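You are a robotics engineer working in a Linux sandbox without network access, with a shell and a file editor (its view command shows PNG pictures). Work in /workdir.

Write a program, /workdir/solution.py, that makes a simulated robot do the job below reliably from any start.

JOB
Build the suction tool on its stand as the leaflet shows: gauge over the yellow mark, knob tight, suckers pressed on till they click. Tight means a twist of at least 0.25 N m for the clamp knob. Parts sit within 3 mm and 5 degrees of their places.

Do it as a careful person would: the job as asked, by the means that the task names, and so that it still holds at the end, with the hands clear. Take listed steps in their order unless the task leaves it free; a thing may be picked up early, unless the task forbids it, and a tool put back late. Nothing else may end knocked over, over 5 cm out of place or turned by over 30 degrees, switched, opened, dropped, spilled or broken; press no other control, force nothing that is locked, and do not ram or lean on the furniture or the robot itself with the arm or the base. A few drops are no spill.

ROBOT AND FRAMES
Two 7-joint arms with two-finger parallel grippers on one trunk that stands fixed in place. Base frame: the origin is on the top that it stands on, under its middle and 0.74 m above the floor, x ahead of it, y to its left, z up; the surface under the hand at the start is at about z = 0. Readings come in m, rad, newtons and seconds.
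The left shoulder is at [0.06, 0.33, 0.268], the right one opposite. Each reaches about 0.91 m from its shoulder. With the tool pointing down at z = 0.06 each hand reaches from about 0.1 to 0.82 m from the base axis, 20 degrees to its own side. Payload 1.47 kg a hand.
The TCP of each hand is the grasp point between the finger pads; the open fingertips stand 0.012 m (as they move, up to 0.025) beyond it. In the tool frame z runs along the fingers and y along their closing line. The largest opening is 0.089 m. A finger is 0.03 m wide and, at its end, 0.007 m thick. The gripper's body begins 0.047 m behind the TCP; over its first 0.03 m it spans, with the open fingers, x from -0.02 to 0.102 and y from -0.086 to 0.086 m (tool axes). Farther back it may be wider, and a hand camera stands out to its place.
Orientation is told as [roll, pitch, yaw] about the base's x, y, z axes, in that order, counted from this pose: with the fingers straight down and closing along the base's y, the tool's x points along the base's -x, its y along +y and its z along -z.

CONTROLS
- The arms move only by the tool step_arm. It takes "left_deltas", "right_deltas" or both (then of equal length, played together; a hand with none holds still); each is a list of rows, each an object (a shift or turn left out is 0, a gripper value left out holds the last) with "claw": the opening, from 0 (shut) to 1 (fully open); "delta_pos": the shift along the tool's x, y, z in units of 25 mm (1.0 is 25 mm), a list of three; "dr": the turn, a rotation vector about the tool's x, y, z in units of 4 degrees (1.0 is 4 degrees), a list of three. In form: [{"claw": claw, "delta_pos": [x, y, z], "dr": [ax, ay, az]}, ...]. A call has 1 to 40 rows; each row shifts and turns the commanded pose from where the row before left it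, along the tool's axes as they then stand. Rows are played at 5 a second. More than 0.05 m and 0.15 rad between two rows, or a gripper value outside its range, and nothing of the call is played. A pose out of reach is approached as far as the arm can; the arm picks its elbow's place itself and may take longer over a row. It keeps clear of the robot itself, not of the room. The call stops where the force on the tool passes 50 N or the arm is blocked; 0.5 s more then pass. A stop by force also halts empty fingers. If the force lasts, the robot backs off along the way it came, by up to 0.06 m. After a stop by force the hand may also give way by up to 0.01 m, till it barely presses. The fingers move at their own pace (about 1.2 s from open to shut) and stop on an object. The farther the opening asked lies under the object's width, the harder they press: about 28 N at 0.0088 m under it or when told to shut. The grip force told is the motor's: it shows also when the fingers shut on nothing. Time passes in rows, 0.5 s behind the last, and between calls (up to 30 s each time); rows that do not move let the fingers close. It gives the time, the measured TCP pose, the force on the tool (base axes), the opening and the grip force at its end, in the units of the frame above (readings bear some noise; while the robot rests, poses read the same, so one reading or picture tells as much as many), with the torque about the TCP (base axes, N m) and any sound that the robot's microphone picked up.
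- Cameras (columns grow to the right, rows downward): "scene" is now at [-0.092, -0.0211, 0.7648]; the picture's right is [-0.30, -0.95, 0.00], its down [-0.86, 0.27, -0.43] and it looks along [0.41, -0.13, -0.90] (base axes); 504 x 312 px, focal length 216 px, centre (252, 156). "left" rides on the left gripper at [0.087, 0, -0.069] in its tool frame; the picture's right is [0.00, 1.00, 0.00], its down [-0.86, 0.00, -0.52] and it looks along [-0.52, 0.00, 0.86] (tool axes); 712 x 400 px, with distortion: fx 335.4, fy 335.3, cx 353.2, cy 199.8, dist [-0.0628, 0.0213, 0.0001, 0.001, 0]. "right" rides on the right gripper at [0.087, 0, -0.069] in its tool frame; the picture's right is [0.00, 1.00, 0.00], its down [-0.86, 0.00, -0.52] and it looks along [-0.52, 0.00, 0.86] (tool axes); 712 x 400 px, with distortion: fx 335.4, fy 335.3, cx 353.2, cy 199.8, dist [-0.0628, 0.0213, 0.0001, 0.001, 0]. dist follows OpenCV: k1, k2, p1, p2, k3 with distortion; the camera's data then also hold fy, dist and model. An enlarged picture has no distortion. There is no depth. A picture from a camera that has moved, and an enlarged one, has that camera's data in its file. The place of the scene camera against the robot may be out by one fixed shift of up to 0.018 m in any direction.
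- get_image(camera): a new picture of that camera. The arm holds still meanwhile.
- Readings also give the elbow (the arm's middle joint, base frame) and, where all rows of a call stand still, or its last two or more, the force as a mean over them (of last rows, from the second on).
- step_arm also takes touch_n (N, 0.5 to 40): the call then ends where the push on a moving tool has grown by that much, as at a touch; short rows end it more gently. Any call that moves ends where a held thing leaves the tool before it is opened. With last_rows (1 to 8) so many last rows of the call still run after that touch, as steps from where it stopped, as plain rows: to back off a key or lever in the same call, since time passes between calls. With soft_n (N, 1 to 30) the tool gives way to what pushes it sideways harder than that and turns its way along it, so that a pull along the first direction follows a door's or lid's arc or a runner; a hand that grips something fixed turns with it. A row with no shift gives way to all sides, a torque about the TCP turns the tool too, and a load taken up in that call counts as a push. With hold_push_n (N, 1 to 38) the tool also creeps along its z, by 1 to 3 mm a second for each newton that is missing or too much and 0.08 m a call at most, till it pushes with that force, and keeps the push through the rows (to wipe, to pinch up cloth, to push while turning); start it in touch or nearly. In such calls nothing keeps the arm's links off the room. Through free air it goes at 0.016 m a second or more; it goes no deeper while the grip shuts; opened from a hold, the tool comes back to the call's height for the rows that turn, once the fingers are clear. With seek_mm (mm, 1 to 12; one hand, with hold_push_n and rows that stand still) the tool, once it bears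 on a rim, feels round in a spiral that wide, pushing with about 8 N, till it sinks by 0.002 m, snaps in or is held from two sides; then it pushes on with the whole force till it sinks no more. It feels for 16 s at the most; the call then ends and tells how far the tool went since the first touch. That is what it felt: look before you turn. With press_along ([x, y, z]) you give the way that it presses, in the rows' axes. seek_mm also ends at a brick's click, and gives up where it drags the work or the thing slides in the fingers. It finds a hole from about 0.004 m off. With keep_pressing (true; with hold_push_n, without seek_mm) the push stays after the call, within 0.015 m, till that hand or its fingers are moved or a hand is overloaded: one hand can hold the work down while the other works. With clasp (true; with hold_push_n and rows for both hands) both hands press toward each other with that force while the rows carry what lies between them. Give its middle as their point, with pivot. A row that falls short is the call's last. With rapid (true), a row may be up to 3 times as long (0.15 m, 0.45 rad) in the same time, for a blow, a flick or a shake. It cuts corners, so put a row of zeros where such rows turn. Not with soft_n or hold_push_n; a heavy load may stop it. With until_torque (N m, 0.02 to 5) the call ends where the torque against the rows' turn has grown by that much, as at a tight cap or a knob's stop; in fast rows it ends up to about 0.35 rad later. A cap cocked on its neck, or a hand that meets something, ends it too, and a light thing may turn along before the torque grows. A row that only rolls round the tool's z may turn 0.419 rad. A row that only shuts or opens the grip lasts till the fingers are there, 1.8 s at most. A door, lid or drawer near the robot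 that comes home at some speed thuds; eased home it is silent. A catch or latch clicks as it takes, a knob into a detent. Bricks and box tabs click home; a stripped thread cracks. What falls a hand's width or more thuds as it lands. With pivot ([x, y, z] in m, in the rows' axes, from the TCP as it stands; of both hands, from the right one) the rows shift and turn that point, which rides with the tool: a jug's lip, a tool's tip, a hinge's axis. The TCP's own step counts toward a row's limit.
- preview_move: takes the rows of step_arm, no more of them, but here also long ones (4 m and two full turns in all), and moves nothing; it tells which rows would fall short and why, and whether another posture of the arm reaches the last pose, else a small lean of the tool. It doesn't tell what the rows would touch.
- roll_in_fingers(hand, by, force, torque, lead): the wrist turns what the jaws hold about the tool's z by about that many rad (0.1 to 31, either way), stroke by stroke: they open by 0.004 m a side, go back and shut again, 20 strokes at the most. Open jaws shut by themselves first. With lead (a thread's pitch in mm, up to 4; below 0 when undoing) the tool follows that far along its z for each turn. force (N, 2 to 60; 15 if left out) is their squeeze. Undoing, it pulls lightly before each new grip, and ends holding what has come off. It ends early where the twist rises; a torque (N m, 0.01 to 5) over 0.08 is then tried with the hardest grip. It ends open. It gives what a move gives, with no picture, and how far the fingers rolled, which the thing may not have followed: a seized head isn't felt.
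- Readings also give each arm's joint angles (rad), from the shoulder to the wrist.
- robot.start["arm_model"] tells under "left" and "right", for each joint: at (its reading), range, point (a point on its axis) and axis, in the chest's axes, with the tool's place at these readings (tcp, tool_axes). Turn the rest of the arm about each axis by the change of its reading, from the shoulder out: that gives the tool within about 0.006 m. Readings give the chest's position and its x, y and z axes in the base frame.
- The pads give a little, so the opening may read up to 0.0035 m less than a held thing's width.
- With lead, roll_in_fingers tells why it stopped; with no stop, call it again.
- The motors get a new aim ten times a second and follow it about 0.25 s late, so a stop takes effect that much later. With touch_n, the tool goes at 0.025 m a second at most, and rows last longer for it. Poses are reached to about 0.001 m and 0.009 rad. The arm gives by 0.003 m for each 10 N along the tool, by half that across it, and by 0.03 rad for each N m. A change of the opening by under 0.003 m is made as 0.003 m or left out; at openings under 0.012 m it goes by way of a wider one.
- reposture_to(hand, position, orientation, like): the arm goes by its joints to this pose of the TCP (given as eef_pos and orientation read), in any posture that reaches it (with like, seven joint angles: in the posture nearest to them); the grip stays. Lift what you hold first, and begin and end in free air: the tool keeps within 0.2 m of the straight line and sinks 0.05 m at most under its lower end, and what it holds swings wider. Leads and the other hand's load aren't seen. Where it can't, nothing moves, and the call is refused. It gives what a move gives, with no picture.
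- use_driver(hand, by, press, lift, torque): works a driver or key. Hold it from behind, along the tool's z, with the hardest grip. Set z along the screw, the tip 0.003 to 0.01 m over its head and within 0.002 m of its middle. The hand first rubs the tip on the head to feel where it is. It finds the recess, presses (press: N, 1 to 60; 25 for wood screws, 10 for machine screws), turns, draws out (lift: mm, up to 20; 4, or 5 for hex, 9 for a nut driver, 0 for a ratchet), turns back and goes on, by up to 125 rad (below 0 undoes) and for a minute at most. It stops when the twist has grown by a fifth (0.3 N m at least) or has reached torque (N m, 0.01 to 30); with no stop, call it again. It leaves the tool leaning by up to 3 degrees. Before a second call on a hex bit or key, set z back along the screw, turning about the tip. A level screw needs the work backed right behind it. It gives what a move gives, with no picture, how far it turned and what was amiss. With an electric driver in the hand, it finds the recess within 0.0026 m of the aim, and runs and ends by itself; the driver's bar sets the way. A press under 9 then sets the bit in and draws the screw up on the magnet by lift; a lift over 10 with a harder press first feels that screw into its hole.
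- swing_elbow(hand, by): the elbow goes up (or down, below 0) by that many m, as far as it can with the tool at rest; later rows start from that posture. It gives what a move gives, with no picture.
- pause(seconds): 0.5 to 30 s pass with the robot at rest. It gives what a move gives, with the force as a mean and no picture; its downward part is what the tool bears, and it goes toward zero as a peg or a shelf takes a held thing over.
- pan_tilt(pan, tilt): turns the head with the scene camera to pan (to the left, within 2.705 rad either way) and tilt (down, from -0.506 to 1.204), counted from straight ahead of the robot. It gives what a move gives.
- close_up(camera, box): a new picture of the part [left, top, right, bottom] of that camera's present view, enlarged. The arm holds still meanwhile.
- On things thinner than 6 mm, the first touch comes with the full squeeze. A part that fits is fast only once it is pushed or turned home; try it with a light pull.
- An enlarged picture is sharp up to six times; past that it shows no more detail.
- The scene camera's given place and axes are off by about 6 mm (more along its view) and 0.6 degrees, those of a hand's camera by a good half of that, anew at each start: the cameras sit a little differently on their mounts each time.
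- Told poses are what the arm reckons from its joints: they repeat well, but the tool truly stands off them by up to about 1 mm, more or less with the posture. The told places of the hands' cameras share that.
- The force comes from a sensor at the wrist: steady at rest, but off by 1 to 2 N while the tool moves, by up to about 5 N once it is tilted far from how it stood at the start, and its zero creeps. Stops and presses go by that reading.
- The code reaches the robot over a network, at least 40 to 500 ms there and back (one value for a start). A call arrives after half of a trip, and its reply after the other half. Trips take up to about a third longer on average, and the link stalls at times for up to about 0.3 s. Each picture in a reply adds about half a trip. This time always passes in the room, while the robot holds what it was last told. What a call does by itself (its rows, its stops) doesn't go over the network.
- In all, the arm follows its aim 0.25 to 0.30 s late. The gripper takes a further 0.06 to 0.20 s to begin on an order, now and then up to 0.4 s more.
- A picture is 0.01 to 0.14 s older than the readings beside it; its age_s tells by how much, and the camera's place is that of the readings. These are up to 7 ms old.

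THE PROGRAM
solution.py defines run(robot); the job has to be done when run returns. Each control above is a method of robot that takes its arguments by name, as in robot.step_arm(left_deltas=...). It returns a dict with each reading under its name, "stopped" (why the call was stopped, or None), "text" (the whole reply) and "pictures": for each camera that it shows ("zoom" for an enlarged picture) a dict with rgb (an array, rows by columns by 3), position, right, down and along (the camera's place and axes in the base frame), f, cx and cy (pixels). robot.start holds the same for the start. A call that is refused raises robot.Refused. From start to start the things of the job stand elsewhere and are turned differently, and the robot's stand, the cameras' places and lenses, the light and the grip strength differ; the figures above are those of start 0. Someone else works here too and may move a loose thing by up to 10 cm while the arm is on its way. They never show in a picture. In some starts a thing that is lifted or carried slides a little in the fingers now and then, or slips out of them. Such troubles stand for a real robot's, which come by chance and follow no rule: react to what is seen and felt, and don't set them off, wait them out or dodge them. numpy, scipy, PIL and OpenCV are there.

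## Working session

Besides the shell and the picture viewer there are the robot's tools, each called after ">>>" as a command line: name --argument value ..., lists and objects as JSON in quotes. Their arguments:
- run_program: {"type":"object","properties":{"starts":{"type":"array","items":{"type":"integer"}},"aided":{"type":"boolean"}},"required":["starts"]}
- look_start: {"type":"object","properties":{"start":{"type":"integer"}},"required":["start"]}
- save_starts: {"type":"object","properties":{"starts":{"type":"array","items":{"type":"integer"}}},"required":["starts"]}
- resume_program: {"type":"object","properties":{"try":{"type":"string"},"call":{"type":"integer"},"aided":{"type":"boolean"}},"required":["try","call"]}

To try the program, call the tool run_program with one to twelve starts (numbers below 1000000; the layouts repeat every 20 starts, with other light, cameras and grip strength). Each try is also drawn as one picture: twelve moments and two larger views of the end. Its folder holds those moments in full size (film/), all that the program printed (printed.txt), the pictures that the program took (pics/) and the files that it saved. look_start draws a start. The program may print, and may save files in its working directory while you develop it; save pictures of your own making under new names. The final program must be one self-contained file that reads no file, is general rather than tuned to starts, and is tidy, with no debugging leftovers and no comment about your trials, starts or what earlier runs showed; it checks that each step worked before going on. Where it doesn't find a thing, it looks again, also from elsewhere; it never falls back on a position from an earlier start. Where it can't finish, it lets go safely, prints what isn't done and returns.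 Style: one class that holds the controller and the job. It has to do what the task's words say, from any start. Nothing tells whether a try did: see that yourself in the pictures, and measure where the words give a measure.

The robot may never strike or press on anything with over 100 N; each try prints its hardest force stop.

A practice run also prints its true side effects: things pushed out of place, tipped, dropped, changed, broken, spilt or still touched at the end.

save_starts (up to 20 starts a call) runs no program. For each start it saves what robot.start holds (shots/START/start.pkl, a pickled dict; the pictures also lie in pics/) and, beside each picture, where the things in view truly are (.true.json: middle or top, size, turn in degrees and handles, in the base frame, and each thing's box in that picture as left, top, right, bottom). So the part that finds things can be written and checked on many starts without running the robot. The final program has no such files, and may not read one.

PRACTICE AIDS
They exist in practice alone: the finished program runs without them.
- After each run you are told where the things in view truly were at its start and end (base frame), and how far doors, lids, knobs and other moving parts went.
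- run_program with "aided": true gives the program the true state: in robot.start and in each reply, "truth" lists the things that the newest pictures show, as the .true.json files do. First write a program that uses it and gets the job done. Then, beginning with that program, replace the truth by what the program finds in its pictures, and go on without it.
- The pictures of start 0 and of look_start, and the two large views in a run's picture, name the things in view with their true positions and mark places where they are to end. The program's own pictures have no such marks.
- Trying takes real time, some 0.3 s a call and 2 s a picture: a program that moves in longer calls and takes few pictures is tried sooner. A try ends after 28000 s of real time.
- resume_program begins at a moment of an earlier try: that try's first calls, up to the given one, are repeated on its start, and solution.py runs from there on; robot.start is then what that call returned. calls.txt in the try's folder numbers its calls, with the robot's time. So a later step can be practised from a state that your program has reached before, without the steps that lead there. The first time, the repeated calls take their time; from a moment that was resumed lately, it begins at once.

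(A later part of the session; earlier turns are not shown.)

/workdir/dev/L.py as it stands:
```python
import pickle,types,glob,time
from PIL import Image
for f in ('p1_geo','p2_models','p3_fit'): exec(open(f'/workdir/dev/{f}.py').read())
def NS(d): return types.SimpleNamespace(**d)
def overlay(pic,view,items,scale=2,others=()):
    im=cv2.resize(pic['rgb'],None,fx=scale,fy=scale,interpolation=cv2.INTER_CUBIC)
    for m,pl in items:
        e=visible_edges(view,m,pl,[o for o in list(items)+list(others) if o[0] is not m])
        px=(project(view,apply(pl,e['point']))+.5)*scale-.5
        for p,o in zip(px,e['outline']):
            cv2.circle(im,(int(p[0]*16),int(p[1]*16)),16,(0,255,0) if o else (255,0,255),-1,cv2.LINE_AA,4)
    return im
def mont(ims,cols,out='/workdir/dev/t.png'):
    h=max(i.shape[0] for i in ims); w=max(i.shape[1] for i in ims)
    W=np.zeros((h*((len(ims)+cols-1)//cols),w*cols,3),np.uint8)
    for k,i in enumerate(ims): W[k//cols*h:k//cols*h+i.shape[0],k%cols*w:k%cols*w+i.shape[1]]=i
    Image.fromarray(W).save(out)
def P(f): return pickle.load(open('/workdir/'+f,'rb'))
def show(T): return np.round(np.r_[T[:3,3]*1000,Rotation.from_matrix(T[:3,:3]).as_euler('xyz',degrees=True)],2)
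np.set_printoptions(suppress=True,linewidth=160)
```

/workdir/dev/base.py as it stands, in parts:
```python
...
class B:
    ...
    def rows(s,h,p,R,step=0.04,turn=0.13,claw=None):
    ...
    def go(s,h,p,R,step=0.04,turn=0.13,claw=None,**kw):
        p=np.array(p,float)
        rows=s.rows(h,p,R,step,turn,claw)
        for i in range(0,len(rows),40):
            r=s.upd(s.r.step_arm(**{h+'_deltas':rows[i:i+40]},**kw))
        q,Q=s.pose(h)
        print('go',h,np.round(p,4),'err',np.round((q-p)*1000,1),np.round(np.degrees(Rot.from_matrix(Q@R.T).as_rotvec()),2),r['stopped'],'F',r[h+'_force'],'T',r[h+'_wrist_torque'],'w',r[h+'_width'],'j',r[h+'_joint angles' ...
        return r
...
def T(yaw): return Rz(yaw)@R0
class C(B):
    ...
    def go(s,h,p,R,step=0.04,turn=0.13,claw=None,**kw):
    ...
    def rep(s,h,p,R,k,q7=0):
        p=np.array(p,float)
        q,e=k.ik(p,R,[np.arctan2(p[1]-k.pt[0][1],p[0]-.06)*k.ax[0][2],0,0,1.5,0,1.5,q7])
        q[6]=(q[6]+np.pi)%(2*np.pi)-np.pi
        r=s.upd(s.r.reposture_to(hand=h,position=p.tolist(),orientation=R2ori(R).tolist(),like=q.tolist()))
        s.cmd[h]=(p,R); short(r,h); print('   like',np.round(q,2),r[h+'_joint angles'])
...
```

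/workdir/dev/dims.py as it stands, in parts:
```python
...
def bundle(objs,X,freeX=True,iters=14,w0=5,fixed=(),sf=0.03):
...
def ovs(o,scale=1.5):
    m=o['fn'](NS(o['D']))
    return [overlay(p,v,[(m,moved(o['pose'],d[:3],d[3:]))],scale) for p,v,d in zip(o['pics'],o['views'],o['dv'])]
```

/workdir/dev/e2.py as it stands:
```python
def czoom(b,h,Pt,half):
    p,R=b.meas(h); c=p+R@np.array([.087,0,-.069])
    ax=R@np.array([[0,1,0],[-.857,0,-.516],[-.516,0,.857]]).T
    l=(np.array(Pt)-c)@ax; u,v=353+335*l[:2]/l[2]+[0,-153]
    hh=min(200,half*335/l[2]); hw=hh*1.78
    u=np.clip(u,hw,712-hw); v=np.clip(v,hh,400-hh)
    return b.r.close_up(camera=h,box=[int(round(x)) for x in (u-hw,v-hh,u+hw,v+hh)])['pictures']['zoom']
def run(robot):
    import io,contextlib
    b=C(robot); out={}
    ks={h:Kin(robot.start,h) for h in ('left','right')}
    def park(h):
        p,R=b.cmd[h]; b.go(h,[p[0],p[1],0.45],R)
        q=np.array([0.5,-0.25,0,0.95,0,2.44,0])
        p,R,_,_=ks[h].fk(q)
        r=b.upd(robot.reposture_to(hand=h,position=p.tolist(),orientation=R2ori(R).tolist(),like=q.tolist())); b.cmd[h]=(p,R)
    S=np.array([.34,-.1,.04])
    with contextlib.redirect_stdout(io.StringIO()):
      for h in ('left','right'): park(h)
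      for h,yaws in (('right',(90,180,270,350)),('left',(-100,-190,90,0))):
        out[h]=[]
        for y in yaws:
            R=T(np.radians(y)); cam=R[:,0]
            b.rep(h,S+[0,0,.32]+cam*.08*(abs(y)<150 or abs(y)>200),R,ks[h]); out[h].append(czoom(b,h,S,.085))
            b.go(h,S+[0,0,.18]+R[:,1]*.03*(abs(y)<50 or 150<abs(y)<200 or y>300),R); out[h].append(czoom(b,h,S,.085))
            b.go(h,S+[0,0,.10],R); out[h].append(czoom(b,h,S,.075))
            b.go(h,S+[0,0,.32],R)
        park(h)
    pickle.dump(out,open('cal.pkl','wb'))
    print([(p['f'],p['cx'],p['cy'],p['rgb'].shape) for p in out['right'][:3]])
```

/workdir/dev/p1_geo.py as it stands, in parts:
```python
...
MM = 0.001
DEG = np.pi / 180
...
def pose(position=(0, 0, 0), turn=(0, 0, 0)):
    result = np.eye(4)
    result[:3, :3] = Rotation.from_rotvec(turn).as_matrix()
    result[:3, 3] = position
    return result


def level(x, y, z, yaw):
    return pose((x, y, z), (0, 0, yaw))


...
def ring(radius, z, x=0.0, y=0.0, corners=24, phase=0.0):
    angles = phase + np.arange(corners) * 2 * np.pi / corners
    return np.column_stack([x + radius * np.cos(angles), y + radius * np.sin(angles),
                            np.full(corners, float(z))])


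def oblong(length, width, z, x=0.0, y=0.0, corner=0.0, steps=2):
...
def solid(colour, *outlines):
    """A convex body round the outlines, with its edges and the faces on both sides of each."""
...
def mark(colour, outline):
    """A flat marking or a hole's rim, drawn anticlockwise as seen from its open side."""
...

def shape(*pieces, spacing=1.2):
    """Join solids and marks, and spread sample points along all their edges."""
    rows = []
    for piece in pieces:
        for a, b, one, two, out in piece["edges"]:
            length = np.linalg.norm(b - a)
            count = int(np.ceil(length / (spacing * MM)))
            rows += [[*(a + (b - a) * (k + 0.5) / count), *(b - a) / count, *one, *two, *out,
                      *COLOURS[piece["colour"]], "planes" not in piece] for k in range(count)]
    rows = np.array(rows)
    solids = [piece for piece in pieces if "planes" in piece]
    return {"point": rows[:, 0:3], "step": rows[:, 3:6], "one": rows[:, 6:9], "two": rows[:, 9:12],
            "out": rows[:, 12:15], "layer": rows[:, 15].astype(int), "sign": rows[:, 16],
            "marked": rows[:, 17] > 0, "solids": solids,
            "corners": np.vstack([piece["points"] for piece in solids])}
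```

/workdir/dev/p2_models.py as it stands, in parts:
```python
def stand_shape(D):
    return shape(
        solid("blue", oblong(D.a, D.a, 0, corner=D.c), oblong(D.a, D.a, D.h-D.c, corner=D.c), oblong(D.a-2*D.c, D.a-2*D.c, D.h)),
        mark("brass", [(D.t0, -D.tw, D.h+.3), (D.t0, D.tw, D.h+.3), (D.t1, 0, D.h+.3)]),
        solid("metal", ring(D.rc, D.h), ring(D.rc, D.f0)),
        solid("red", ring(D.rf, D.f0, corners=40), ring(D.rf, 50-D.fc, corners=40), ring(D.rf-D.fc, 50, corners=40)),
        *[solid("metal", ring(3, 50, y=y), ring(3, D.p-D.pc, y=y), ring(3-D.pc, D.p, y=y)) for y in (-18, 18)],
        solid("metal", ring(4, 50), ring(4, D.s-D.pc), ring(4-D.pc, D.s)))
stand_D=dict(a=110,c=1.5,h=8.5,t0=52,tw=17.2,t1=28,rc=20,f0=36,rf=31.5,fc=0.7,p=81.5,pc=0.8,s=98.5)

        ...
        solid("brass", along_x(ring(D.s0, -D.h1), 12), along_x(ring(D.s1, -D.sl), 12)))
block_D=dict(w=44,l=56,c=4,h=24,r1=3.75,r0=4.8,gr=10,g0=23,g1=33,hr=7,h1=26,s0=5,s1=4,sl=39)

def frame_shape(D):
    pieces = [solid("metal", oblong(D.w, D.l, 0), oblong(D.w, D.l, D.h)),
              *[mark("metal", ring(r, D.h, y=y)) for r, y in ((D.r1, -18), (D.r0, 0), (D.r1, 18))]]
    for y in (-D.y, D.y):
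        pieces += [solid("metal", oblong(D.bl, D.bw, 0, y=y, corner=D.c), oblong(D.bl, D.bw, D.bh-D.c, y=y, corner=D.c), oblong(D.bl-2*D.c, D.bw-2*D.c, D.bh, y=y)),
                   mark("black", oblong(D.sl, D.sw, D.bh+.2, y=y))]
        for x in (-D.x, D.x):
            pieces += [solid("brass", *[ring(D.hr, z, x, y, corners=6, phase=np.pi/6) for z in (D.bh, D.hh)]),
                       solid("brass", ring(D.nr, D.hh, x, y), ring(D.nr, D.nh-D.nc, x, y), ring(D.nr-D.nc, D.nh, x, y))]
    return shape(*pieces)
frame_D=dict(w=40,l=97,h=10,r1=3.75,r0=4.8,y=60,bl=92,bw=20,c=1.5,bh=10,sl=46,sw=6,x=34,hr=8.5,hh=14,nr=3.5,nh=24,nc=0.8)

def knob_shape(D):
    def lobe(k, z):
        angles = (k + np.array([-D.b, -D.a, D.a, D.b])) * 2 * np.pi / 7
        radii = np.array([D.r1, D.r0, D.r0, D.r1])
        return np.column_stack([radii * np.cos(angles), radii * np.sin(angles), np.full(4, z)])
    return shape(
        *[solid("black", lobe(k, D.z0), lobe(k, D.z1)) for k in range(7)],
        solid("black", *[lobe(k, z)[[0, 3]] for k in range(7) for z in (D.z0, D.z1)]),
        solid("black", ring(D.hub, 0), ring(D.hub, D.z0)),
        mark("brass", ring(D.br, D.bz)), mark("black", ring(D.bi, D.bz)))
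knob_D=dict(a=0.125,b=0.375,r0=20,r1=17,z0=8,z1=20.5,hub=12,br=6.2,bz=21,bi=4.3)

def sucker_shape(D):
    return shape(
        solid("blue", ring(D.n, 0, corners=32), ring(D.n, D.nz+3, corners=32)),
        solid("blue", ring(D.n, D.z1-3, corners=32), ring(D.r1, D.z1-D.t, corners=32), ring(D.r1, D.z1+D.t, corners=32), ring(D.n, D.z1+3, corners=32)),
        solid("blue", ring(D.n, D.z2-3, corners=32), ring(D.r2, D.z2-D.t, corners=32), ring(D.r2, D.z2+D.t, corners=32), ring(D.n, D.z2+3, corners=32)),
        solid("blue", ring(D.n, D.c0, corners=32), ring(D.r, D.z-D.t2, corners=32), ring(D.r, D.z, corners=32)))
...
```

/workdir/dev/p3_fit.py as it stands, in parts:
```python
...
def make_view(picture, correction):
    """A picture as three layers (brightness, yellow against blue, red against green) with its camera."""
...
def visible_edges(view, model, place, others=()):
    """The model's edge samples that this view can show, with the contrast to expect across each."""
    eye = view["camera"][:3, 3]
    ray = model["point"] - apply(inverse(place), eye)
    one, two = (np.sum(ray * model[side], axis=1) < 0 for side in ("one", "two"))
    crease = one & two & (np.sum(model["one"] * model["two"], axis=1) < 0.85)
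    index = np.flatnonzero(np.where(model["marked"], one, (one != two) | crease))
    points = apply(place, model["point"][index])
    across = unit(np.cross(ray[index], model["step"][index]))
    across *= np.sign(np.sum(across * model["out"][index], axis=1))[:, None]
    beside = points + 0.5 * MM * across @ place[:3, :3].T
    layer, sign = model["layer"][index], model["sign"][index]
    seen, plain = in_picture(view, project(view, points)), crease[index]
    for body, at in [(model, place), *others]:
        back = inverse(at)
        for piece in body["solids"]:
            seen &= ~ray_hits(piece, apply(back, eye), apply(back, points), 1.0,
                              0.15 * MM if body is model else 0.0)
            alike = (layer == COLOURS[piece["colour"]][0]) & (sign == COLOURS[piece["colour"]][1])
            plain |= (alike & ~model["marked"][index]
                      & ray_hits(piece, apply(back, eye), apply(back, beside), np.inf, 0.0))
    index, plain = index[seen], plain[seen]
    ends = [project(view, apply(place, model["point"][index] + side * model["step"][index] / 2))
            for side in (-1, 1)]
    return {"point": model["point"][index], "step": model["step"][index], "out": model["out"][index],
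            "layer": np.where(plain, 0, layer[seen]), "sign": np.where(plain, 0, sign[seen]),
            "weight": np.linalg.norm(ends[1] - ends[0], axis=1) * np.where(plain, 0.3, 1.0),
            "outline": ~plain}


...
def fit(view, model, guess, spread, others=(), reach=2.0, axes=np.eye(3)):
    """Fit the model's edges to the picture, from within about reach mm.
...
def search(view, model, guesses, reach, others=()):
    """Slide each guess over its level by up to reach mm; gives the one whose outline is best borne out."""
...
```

View /workdir/dev/t.png

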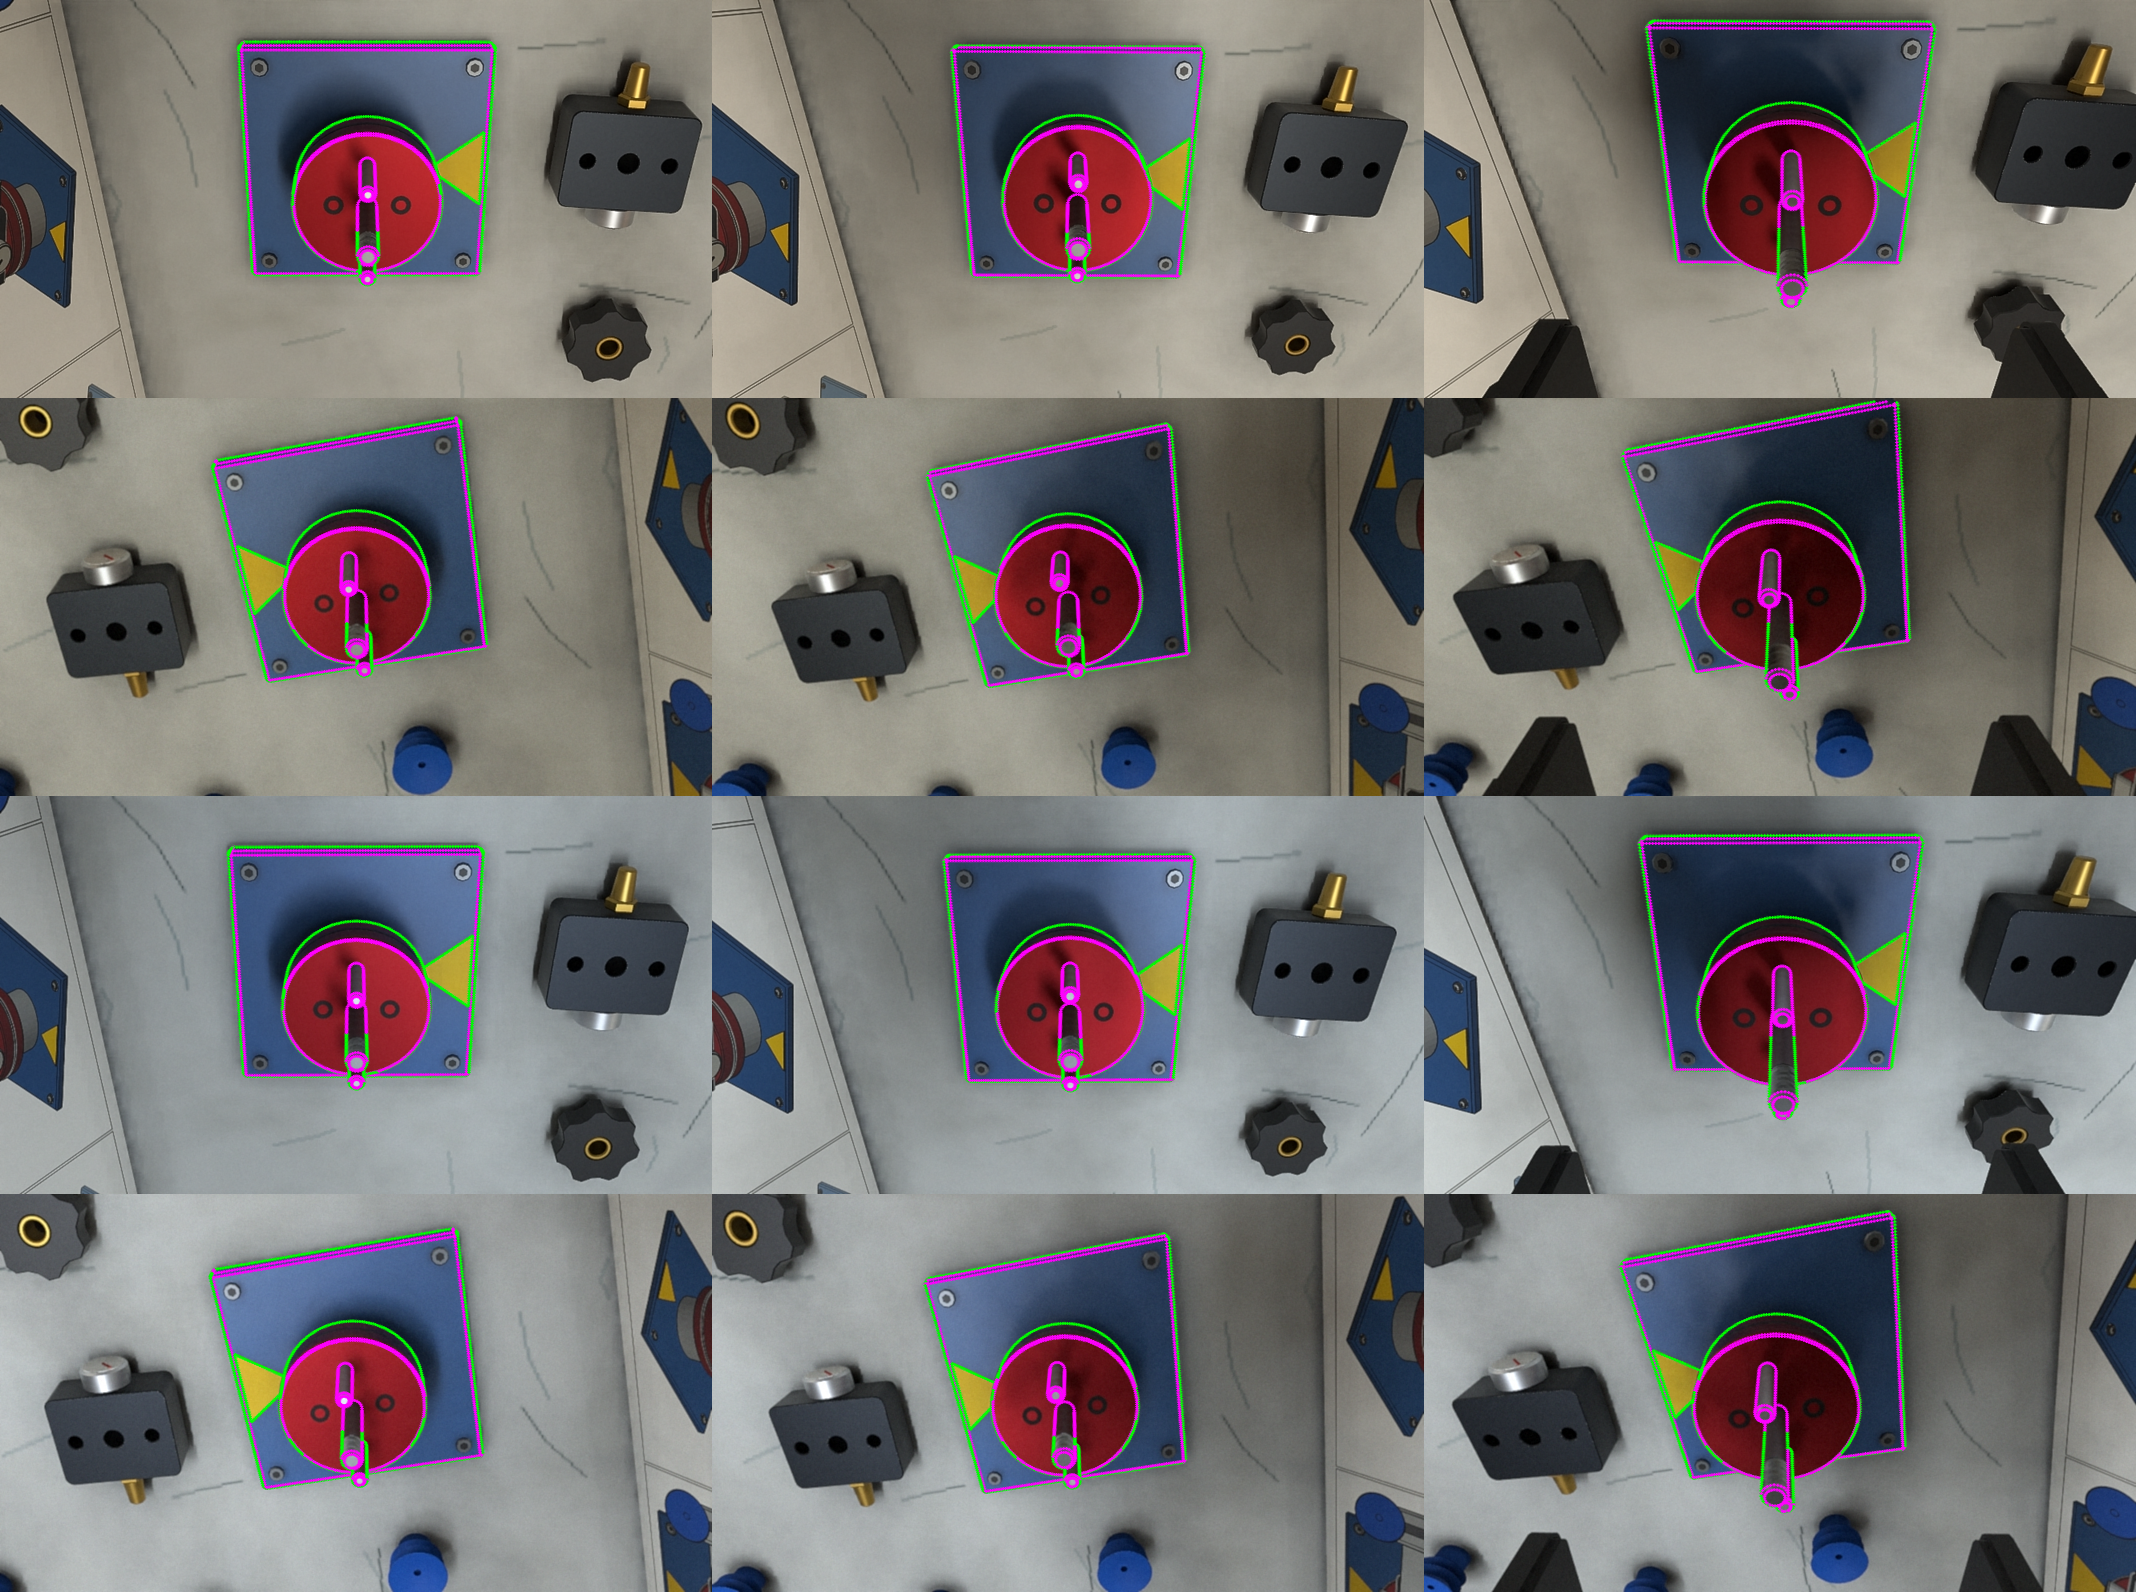

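```bash
cd /workdir; python3 - <<'E'
s=open('dev/e2.py').read()
i=s.index("      for h,yaws in")
s=s[:i]+'''      for h,name,S,half,yaws in (('left','frame',(.227,.183,.012),.062,(71,161,251)),('right','block',(.226,-.11,.012),.04,(176,86,266)),('right','knob',(.221,-.012,.012),.03,(120,230)),('right','sucker',(.354,-.205,.015),.025,(90,330))):
        out[name]=[]; S=np.array(S)
        for y in yaws:
            R=T(np.radians(y)); cam=R[:,0]
            b.rep(h,S+[0,0,.3],R,ks[h]); b.go(h,S+[0,0,.2],R); 
            b.go(h,S+[0,0,.13],R,claw=1)
            if name=='frame':
                r=robot.get_image(camera=h); S=np.array([t['centre'] for t in r['truth'] if 'frame' in t['name']][0])
            for d in ([0,0,.13]-cam*.05,[0,0,.125]+R[:,1]*.03,np.array([0,0,.06])):
                b.go(h,S+d,R); out[name].append(czoom(b,h,S,half))
            b.go(h,S+[0,0,.3],R)
        out[name+'_t']=robot.get_image(camera=h)['truth']
        park(h)
    pickle.dump(out,open('parts.pkl','wb'))
'''
open('dev/e3.py','w').write(s)
E
cat dev/base.py dev/e3.py > solution.py
```

```text
(no output)
```

>>> run_program --starts '[20]' --aided true

```text
start 20: the program ran to its end; ended at 156 s after 119 calls; force stops 0; side effects: none; picture: runs/019_start20/film.png
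truly, at the start (base frame, m): ejector block middle [0.226, -0.112, 0.012], turned 176.0 degrees; suction frame middle [0.227, 0.183, 0.012], turned 71.0 degrees; clamp knob middle [0.221, -0.012, 0.011], turned -170.0 degrees; bellows sucker middle [0.129, -0.191, 0.015], turned 158.0 degrees; bellows sucker middle [0.354, -0.205, 0.015], turned -139.0 degrees; bellows sucker middle [0.197, -0.349, 0.015], turned -138.0 degrees; bellows sucker middle [0.24, -0.228, 0.015], turned 93.0 degrees; leaflet middle [0.56, -0.112, 0.133], turned -86.0 degrees
truly, at the end (base frame, m): ejector block middle [0.226, -0.112, 0.012], turned 176.0 degrees; suction frame middle [0.227, 0.183, 0.012], turned 71.0 degrees; clamp knob middle [0.221, -0.012, 0.011], turned -170.0 degrees; bellows sucker middle [0.129, -0.191, 0.015], turned 158.0 degrees; bellows sucker middle [0.354, -0.205, 0.015], turned -139.0 degrees; bellows sucker middle [0.197, -0.349, 0.015], turned -138.0 degrees; bellows sucker middle [0.24, -0.228, 0.015], turned 93.0 degrees
```

```bash
cd /workdir; python3 - <<'E'
s=open('dev/p1_geo.py').read()
s=s.replace('''def shape(*pieces, spacing=1.2):
    """Join solids and marks, and spread sample points along all their edges."""''','''def chamfered(length, width, height, chamfer, y=0.0):
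    inner = length - 2 * chamfer, width - 2 * chamfer
    return [*(oblong(*inner, z, y=y) for z in (0, height)),
            *(oblong(length, width, z, y=y, corner=chamfer) for z in (chamfer, height - chamfer))]


def shape(*pieces, spacing=1.2, creases=True):
    """Join solids and marks, and spread sample points along all their edges."""''')
s=s.replace('''"marked": rows[:, 17] > 0, "solids": solids,''','''"marked": rows[:, 17] > 0, "creases": creases, "solids": solids,''')
open('dev/p1_geo.py','w').write(s)
s=open('dev/p3_fit.py').read()
s=s.replace('''axis=1) < 0.85)
''','''axis=1) < 0.85) & model["creases"]
''')
open('dev/p3_fit.py','w').write(s)
s=open('dev/p2_models.py').read()
s=s.replace("solid(\"blue\", oblong(D.a, D.a, 0, corner=D.c), oblong(D.a, D.a, D.h-D.c, corner=D.c), oblong(D.a-2*D.c, D.a-2*D.c, D.h))","solid('blue', *chamfered(D.a,D.a,D.h,D.c))")
s=s.replace("ring(D.rf, D.f0, corners=40), ring","ring(D.rf-D.fc, D.f0, corners=40), ring(D.rf, D.f0+D.fc, corners=40), ring")
s=s.replace("stand_D=dict(a=110,c=1.5,h=8.5,t0=52,tw=17.2,t1=28,rc=20,f0=36,rf=31.5,fc=0.7,p=81.5,pc=0.8,s=98.5)","stand_D=dict(a=110,c=1.5,h=8,t0=52.5,tw=17.4,t1=28,rc=22.5,f0=29,rf=31.3,fc=0.7,p=82,pc=1,s=98.6)")
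s=s.replace("block_D=dict(w=44,l=56,c=4,h=24,r1=3.75,r0=4.8,gr=10,g0=23,g1=33,hr=7,h1=26,s0=5,s1=4,sl=39)","block_D=dict(w=44,l=56,c=4,h=24,r1=3.7,r0=4.9,gr=11,g0=23,g1=32.3,hr=7,h1=26.3,s0=4.9,s1=3.8,sl=39.9)")
s=s.replace('solid("metal", oblong(D.w, D.l, 0), oblong(D.w, D.l, D.h))','solid("metal", *[oblong(D.w, D.l, z, corner=D.pc) for z in (0,D.h)])')
s=s.replace('solid("metal", oblong(D.bl, D.bw, 0, y=y, corner=D.c), oblong(D.bl, D.bw, D.bh-D.c, y=y, corner=D.c), oblong(D.bl-2*D.c, D.bw-2*D.c, D.bh, y=y))','solid("metal", *chamfered(D.bl,D.bw,D.bh,D.c,y))')
s=s.replace("frame_D=dict(w=40,l=97,h=10,r1=3.75,r0=4.8,y=60,bl=92,bw=20,c=1.5,bh=10,sl=46,sw=6,x=34,hr=8.5,hh=14,nr=3.5,nh=24,nc=0.8)","frame_D=dict(w=39.5,l=96,h=10,pc=1,r1=3.6,r0=4.8,y=59,bl=92,bw=22,c=1.8,bh=10.2,sl=46,sw=6,x=34,hr=7.9,hh=14.2,nr=3.45,nh=24,nc=1.1)")
s=s.replace('mark("black", ring(D.bi, D.bz)))','mark("black", ring(D.bi, D.bz2)), creases=False)')
s=s.replace("knob_D=dict(a=0.125,b=0.375,r0=20,r1=17,z0=8,z1=20.5,hub=12,br=6.2,bz=21,bi=4.3)","knob_D=dict(a=0.125,b=0.385,r0=21,r1=18,z0=8.4,z1=20.3,hub=11.1,br=6.1,bz=20.8,bi=3.9,bz2=20.3)")
i=s.index('def sucker_shape')
s=s[:i]+'''def sucker_shape(D):
    lathe=lambda *pr: solid("blue",*[ring(r,z,corners=32) for r,z in pr])
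    return shape(lathe((D.n,0),(D.n,13)),lathe((9,D.z1-3),(D.r1,D.z1),(9,D.z1+3)),lathe((9,D.z2-3),(D.r2,D.z2),(9,D.z2+3)),lathe((9,D.c0),(D.r,D.z)))
sucker_D=dict(n=9,z1=14,r1=13.5,z2=20,r2=14,c0=23,r=15,z=29)
'''
open('dev/p2_models.py','w').write(s)
E
cat > dev/t.py <<'E'
exec(open('/workdir/dev/dims.py').read())
c=P('runs/018_start20/cal.pkl'); pa=P('runs/019_start20/parts.pkl')
Xs={'right':pose(np.array([-1.14,-4.03,2.79])*MM,np.array([-.09,.12,.28])*DEG),'left':pose(np.array([2.48,-2.67,-.53])*MM,np.array([-.13,-.06,-.27])*DEG)}
ims=[]
for h,names in (('right',('block','knob','sucker')),('left',('frame',))):
    X=Xs[h]
    objs=[dict(name='stand',fn=stand_shape,D=dict(stand_D),pose=level(.34,-.1005,0,np.pi),pics=c[h])]
    for n in names:
        o=dict(name=n,fn=globals()[n+'_shape'],D=globals()[n+'_D'],pics=pa[n],pose={'block':level(.226,-.109,0,86*DEG),'knob':level(.221,-.012,0,-137.9*DEG),'sucker':level(.354,-.205,0,0),'frame':level(.227,.183,0,-18.5*DEG)}[n])
        m=o['fn'](NS(o['D'])); v=make_view(o['pics'][0],X)
        o['pose'],sh=fit(v,m,search(v,m,[o['pose']],5),[3,3,0,0,0,5]); objs.append(o)
    X=bundle(objs,X,iters=8,w0=4,sf=1e-6)
    for o in objs[1:]: a=ovs(o,1); ims+=[a[0],a[2],a[4]]
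mont(ims,3)
E
python3 dev/t.py
```

```text
X [-1.18 -3.78  3.39  0.03  0.13  0.32] fs -5.816342735065573e-09 [0.00019103 0.00012682 0.00013465 0.00040255 0.00100408 0.00176662 0.000001  ]
stand [ 339.99 -100.51    0.      0.      0.    179.9 ] [0.83, 0.82, 0.81, 0.8, 0.78, 0.79, 0.84, 0.83, 0.82, 0.86, 0.86, 0.82]
   a=110.19(0.06) c=1.61(0.02) h=7.17(0.07) t0=52.48(0.03) tw=17.37(0.04) t1=28.08(0.07) rc=22.50(2.00) f0=26.95(0.08) rf=31.01(0.02) fc=0.36(0.02) p=81.62(0.07) pc=1.01(0.03) s=98.40(0.08)
   dv [[-0.2, 0.1, -1.1], [-0.1, -0.1, -0.1], [-0.0, 0.2, 0.3], [0.2, -0.2, -0.2], [0.0, 0.1, 0.1], [-0.3, -0.0, 0.4], [0.0, -0.3, -1.0], [-0.1, 0.1, 0.2], [0.0, -0.1, 0.5], [0.1, 0.1, -0.8], [0.1, 0.1, 0.3], [0.3, -0.0, 0.4]]
block [ 226.32 -108.63    0.      0.      0.     86.14] [0.63, 0.66, 0.78, 0.59, 0.75, 0.8, 0.74, 0.87, 0.89]
   w=44.11(0.03) l=56.11(0.03) c=4.02(0.02) h=23.47(0.02) r1=3.38(0.01) r0=4.60(0.01) gr=11.02(0.01) g0=22.99(0.02) g1=32.03(0.02) hr=7.07(0.02) h1=26.17(0.03) s0=5.02(0.02) s1=3.72(0.02) sl=39.90(0.03)
   dv [[0.5, -0.1, 0.5], [0.1, -0.0, -0.3], [-0.5, 0.0, -0.1], [-0.2, -0.3, -0.0], [0.1, -0.1, 0.0], [0.1, 0.2, 0.1], [-0.1, 0.5, 0.5], [-0.0, -0.0, -0.1], [-0.0, -0.2, 0.0]]
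knob [ 221.53  -12.52    0.      0.      0.   -137.96] [0.73, 0.86, 0.82, 0.8, 0.74, 0.74]
   a=0.12(0.00) b=0.38(0.00) r0=21.06(0.05) r1=18.05(0.04) z0=8.57(0.42) z1=20.51(0.40) hub=11.10(2.00) br=6.19(0.02) bz=20.91(0.40) bi=3.90(2.00) bz2=20.30(2.00)
   dv [[0.3, -0.4, -0.0], [0.1, -0.0, -0.1], [-0.2, 0.2, -0.1], [0.1, 0.2, 0.2], [-0.0, 0.1, -0.0], [-0.2, -0.1, 0.1]]
sucker [ 354.46 -205.81    0.      0.      0.     -3.85] [0.86, 0.87, 0.85, 0.86, 0.9, 0.9]
   n=9.07(0.03) z1=13.59(0.08) r1=13.59(0.02) z2=20.06(0.08) r2=14.28(0.02) c0=23.00(2.00) r=15.08(0.02) z=28.31(0.07)
   dv [[-0.1, -0.2, 0.2], [-0.0, 0.0, -0.2], [0.2, 0.3, 0.1], [-0.1, 0.2, 0.1], [-0.1, -0.3, -0.2], [0.1, -0.0, 0.3]]
X [ 2.49 -2.82  0.31 -0.1  -0.07 -0.22] fs -5.758346309369245e-09 [0.00023954 0.00015445 0.0001727  0.00046381 0.00118781 0.00211321 0.000001  ]
stand [ 339.75 -100.42    0.      0.      0.   -179.99] [0.82, 0.8, 0.81, 0.79, 0.77, 0.76, 0.82, 0.79, 0.8, 0.84, 0.84, 0.81]
   a=109.90(0.07) c=1.56(0.02) h=7.48(0.07) t0=52.42(0.04) tw=17.33(0.05) t1=28.04(0.08) rc=22.50(2.00) f0=27.19(0.09) rf=31.04(0.02) fc=0.43(0.02) p=81.62(0.07) pc=0.99(0.03) s=98.26(0.08)
   dv [[-0.3, -0.6, -0.5], [-0.1, -0.1, 0.4], [0.1, -0.1, 0.4], [0.1, -0.2, -0.1], [0.1, 0.1, 0.3], [0.1, 0.2, 0.3], [-0.3, 0.3, -1.1], [-0.1, -0.1, 0.1], [-0.0, 0.3, 0.0], [0.2, 0.0, -0.6], [-0.1, 0.0, 0.2], [0.2, 0.2, 0.1]]
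frame [227.16 182.48   0.     0.     0.   -18.48] [0.73, 0.71, 0.75, 0.67, 0.66, 0.69, 0.82, 0.77, 0.79]
   w=39.45(0.04) l=95.60(0.09) h=9.78(0.04) pc=0.65(0.08) r1=3.49(0.02) r0=4.72(0.02) y=59.11(0.05) bl=92.25(0.09) bw=22.03(0.03) c=1.96(0.02) bh=9.89(0.03) sl=46.10(0.05) sw=5.97(0.02) x=34.11(0.03) hr=7.82(0.01) hh=14.00(0.04) nr=3.46(0.01) nh=23.72(0.05) nc=1.17(0.02)
   dv [[0.0, -0.2, -0.1], [-0.0, -0.2, -0.2], [-0.2, -0.1, 0.1], [0.1, -0.1, 0.2], [-0.1, -0.0, -0.0], [0.2, 0.1, 0.1], [0.1, 0.4, 0.6], [-0.2, 0.1, -0.2], [0.1, 0.1, 0.1]]
```

View /workdir/dev/t.png

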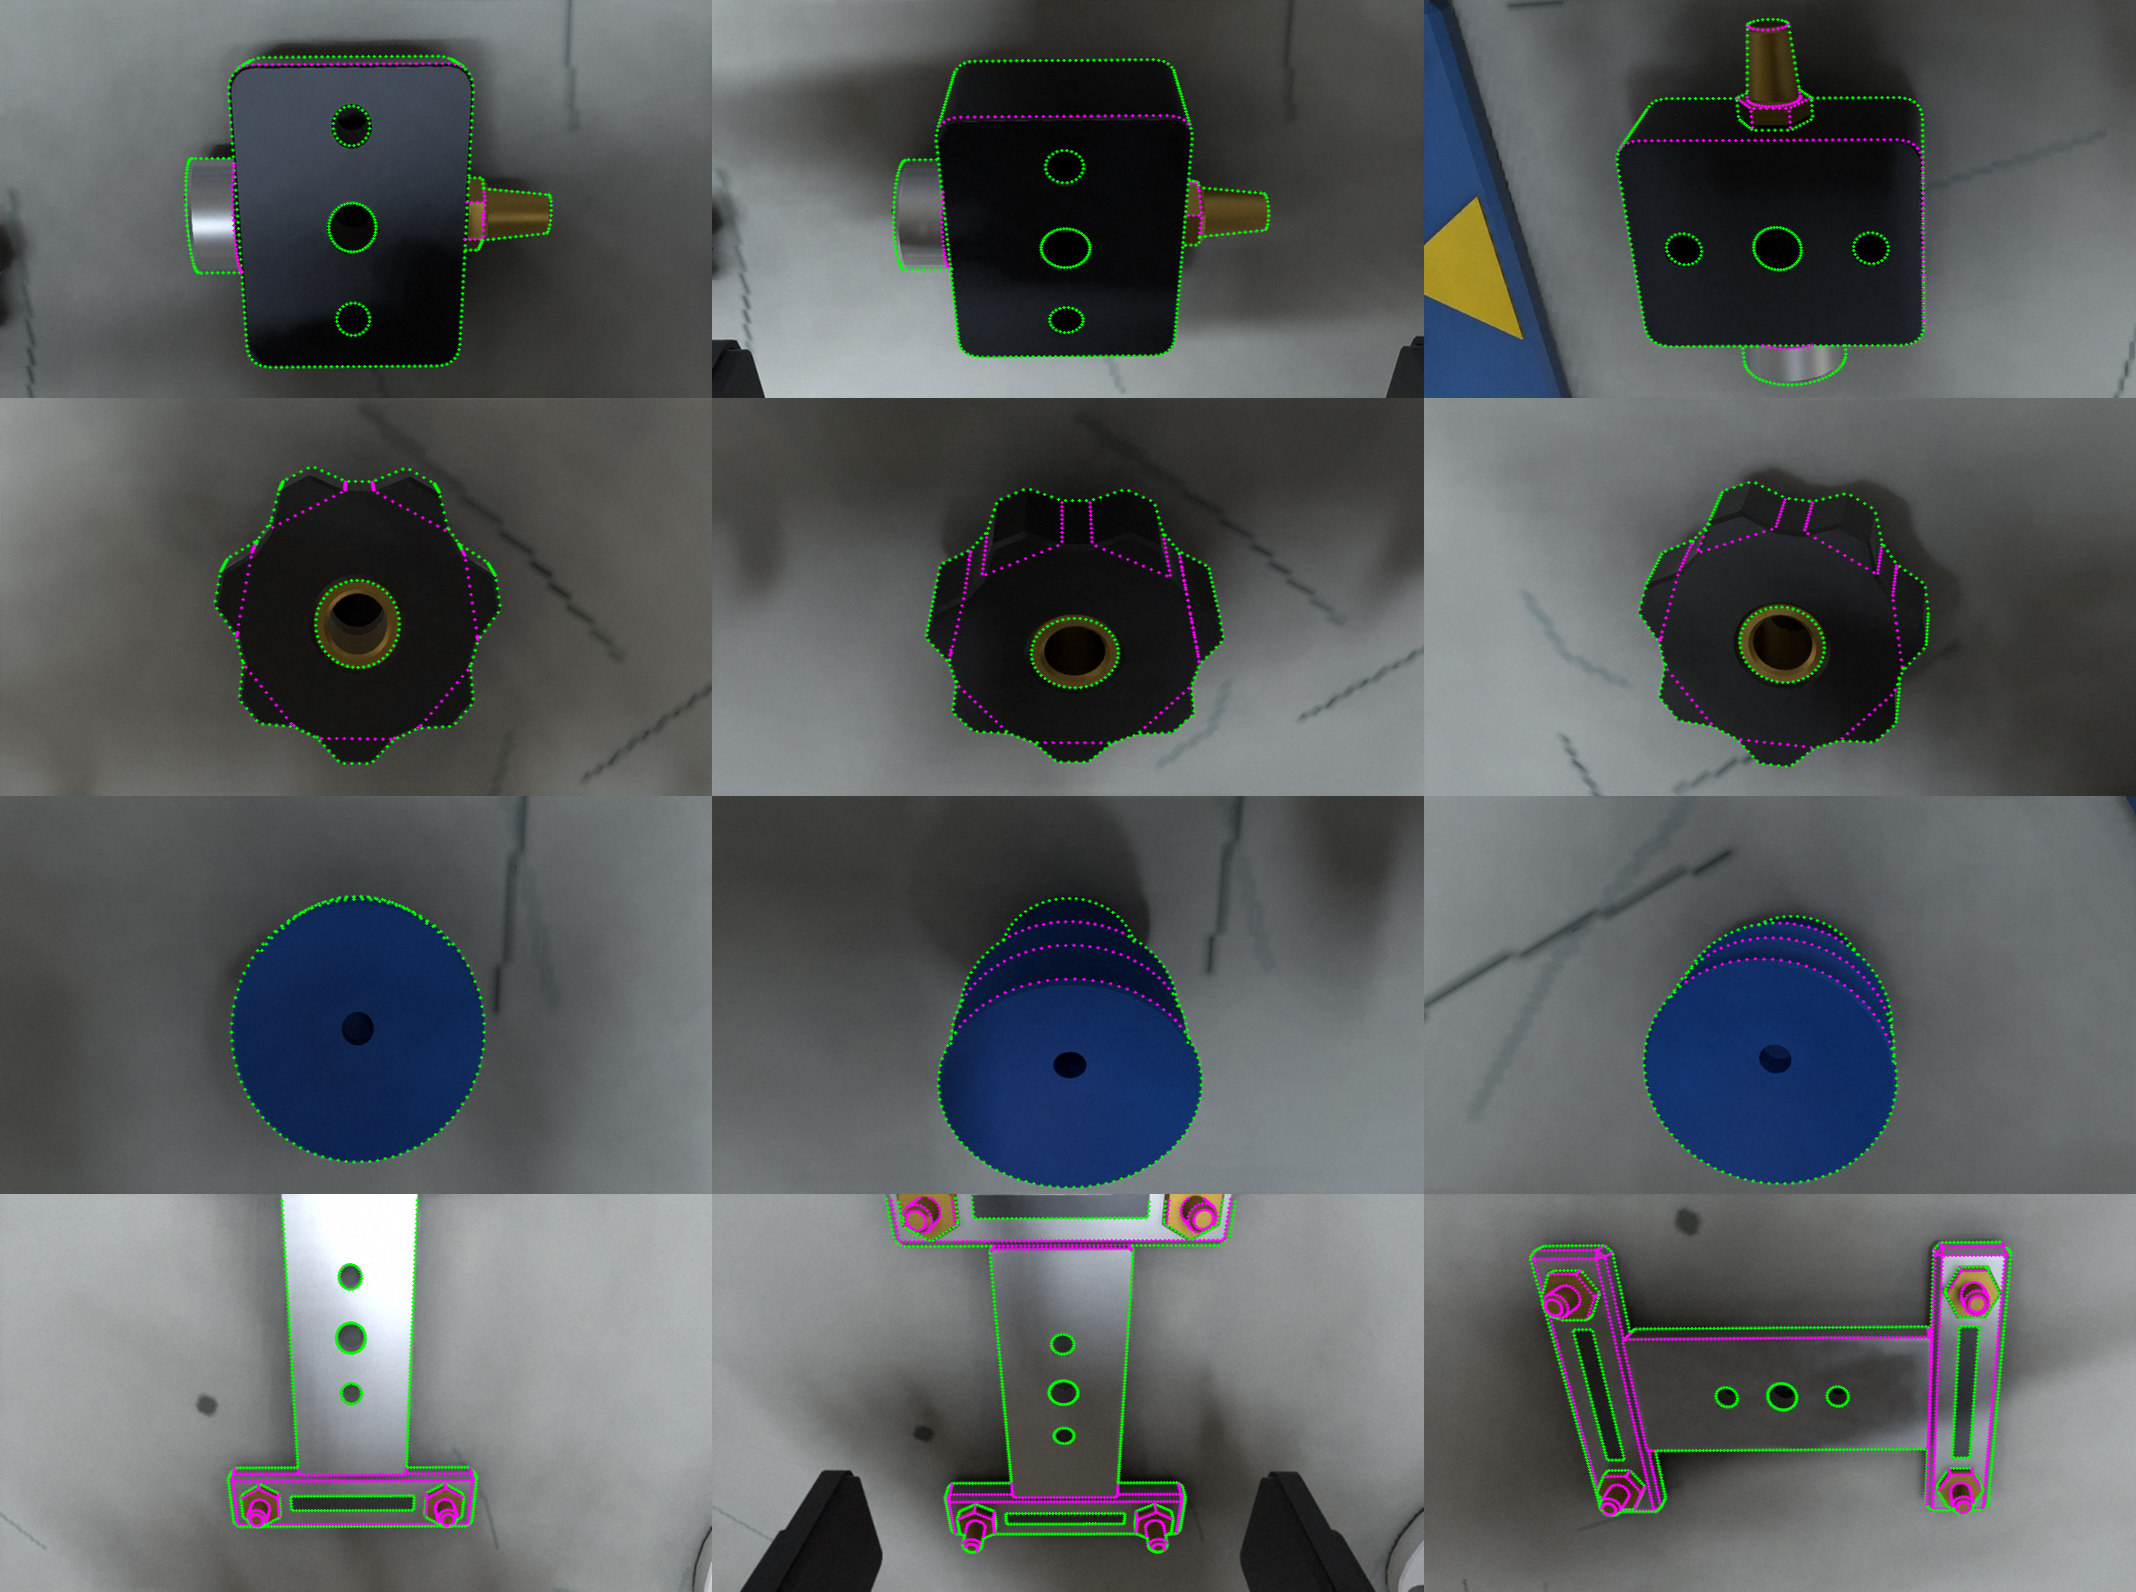

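```bash
cd /workdir; cat > dev/t2.py <<'E'
exec(open('/workdir/dev/L.py').read())
c=P('runs/018_start20/cal.pkl')
a=c['left'][2]['rgb'][60:260,220:500]; b=P('runs/005_start0/stand4.pkl')['rgb'][100:300,180:460]
g=lambda x: cv2.resize((255*(x/255.)**.6).astype(np.uint8),None,fx=3,fy=3,interpolation=cv2.INTER_CUBIC)
mont([g(a),g(b)],2)
E
python3 dev/t2.py
```

```text
(no output)
```

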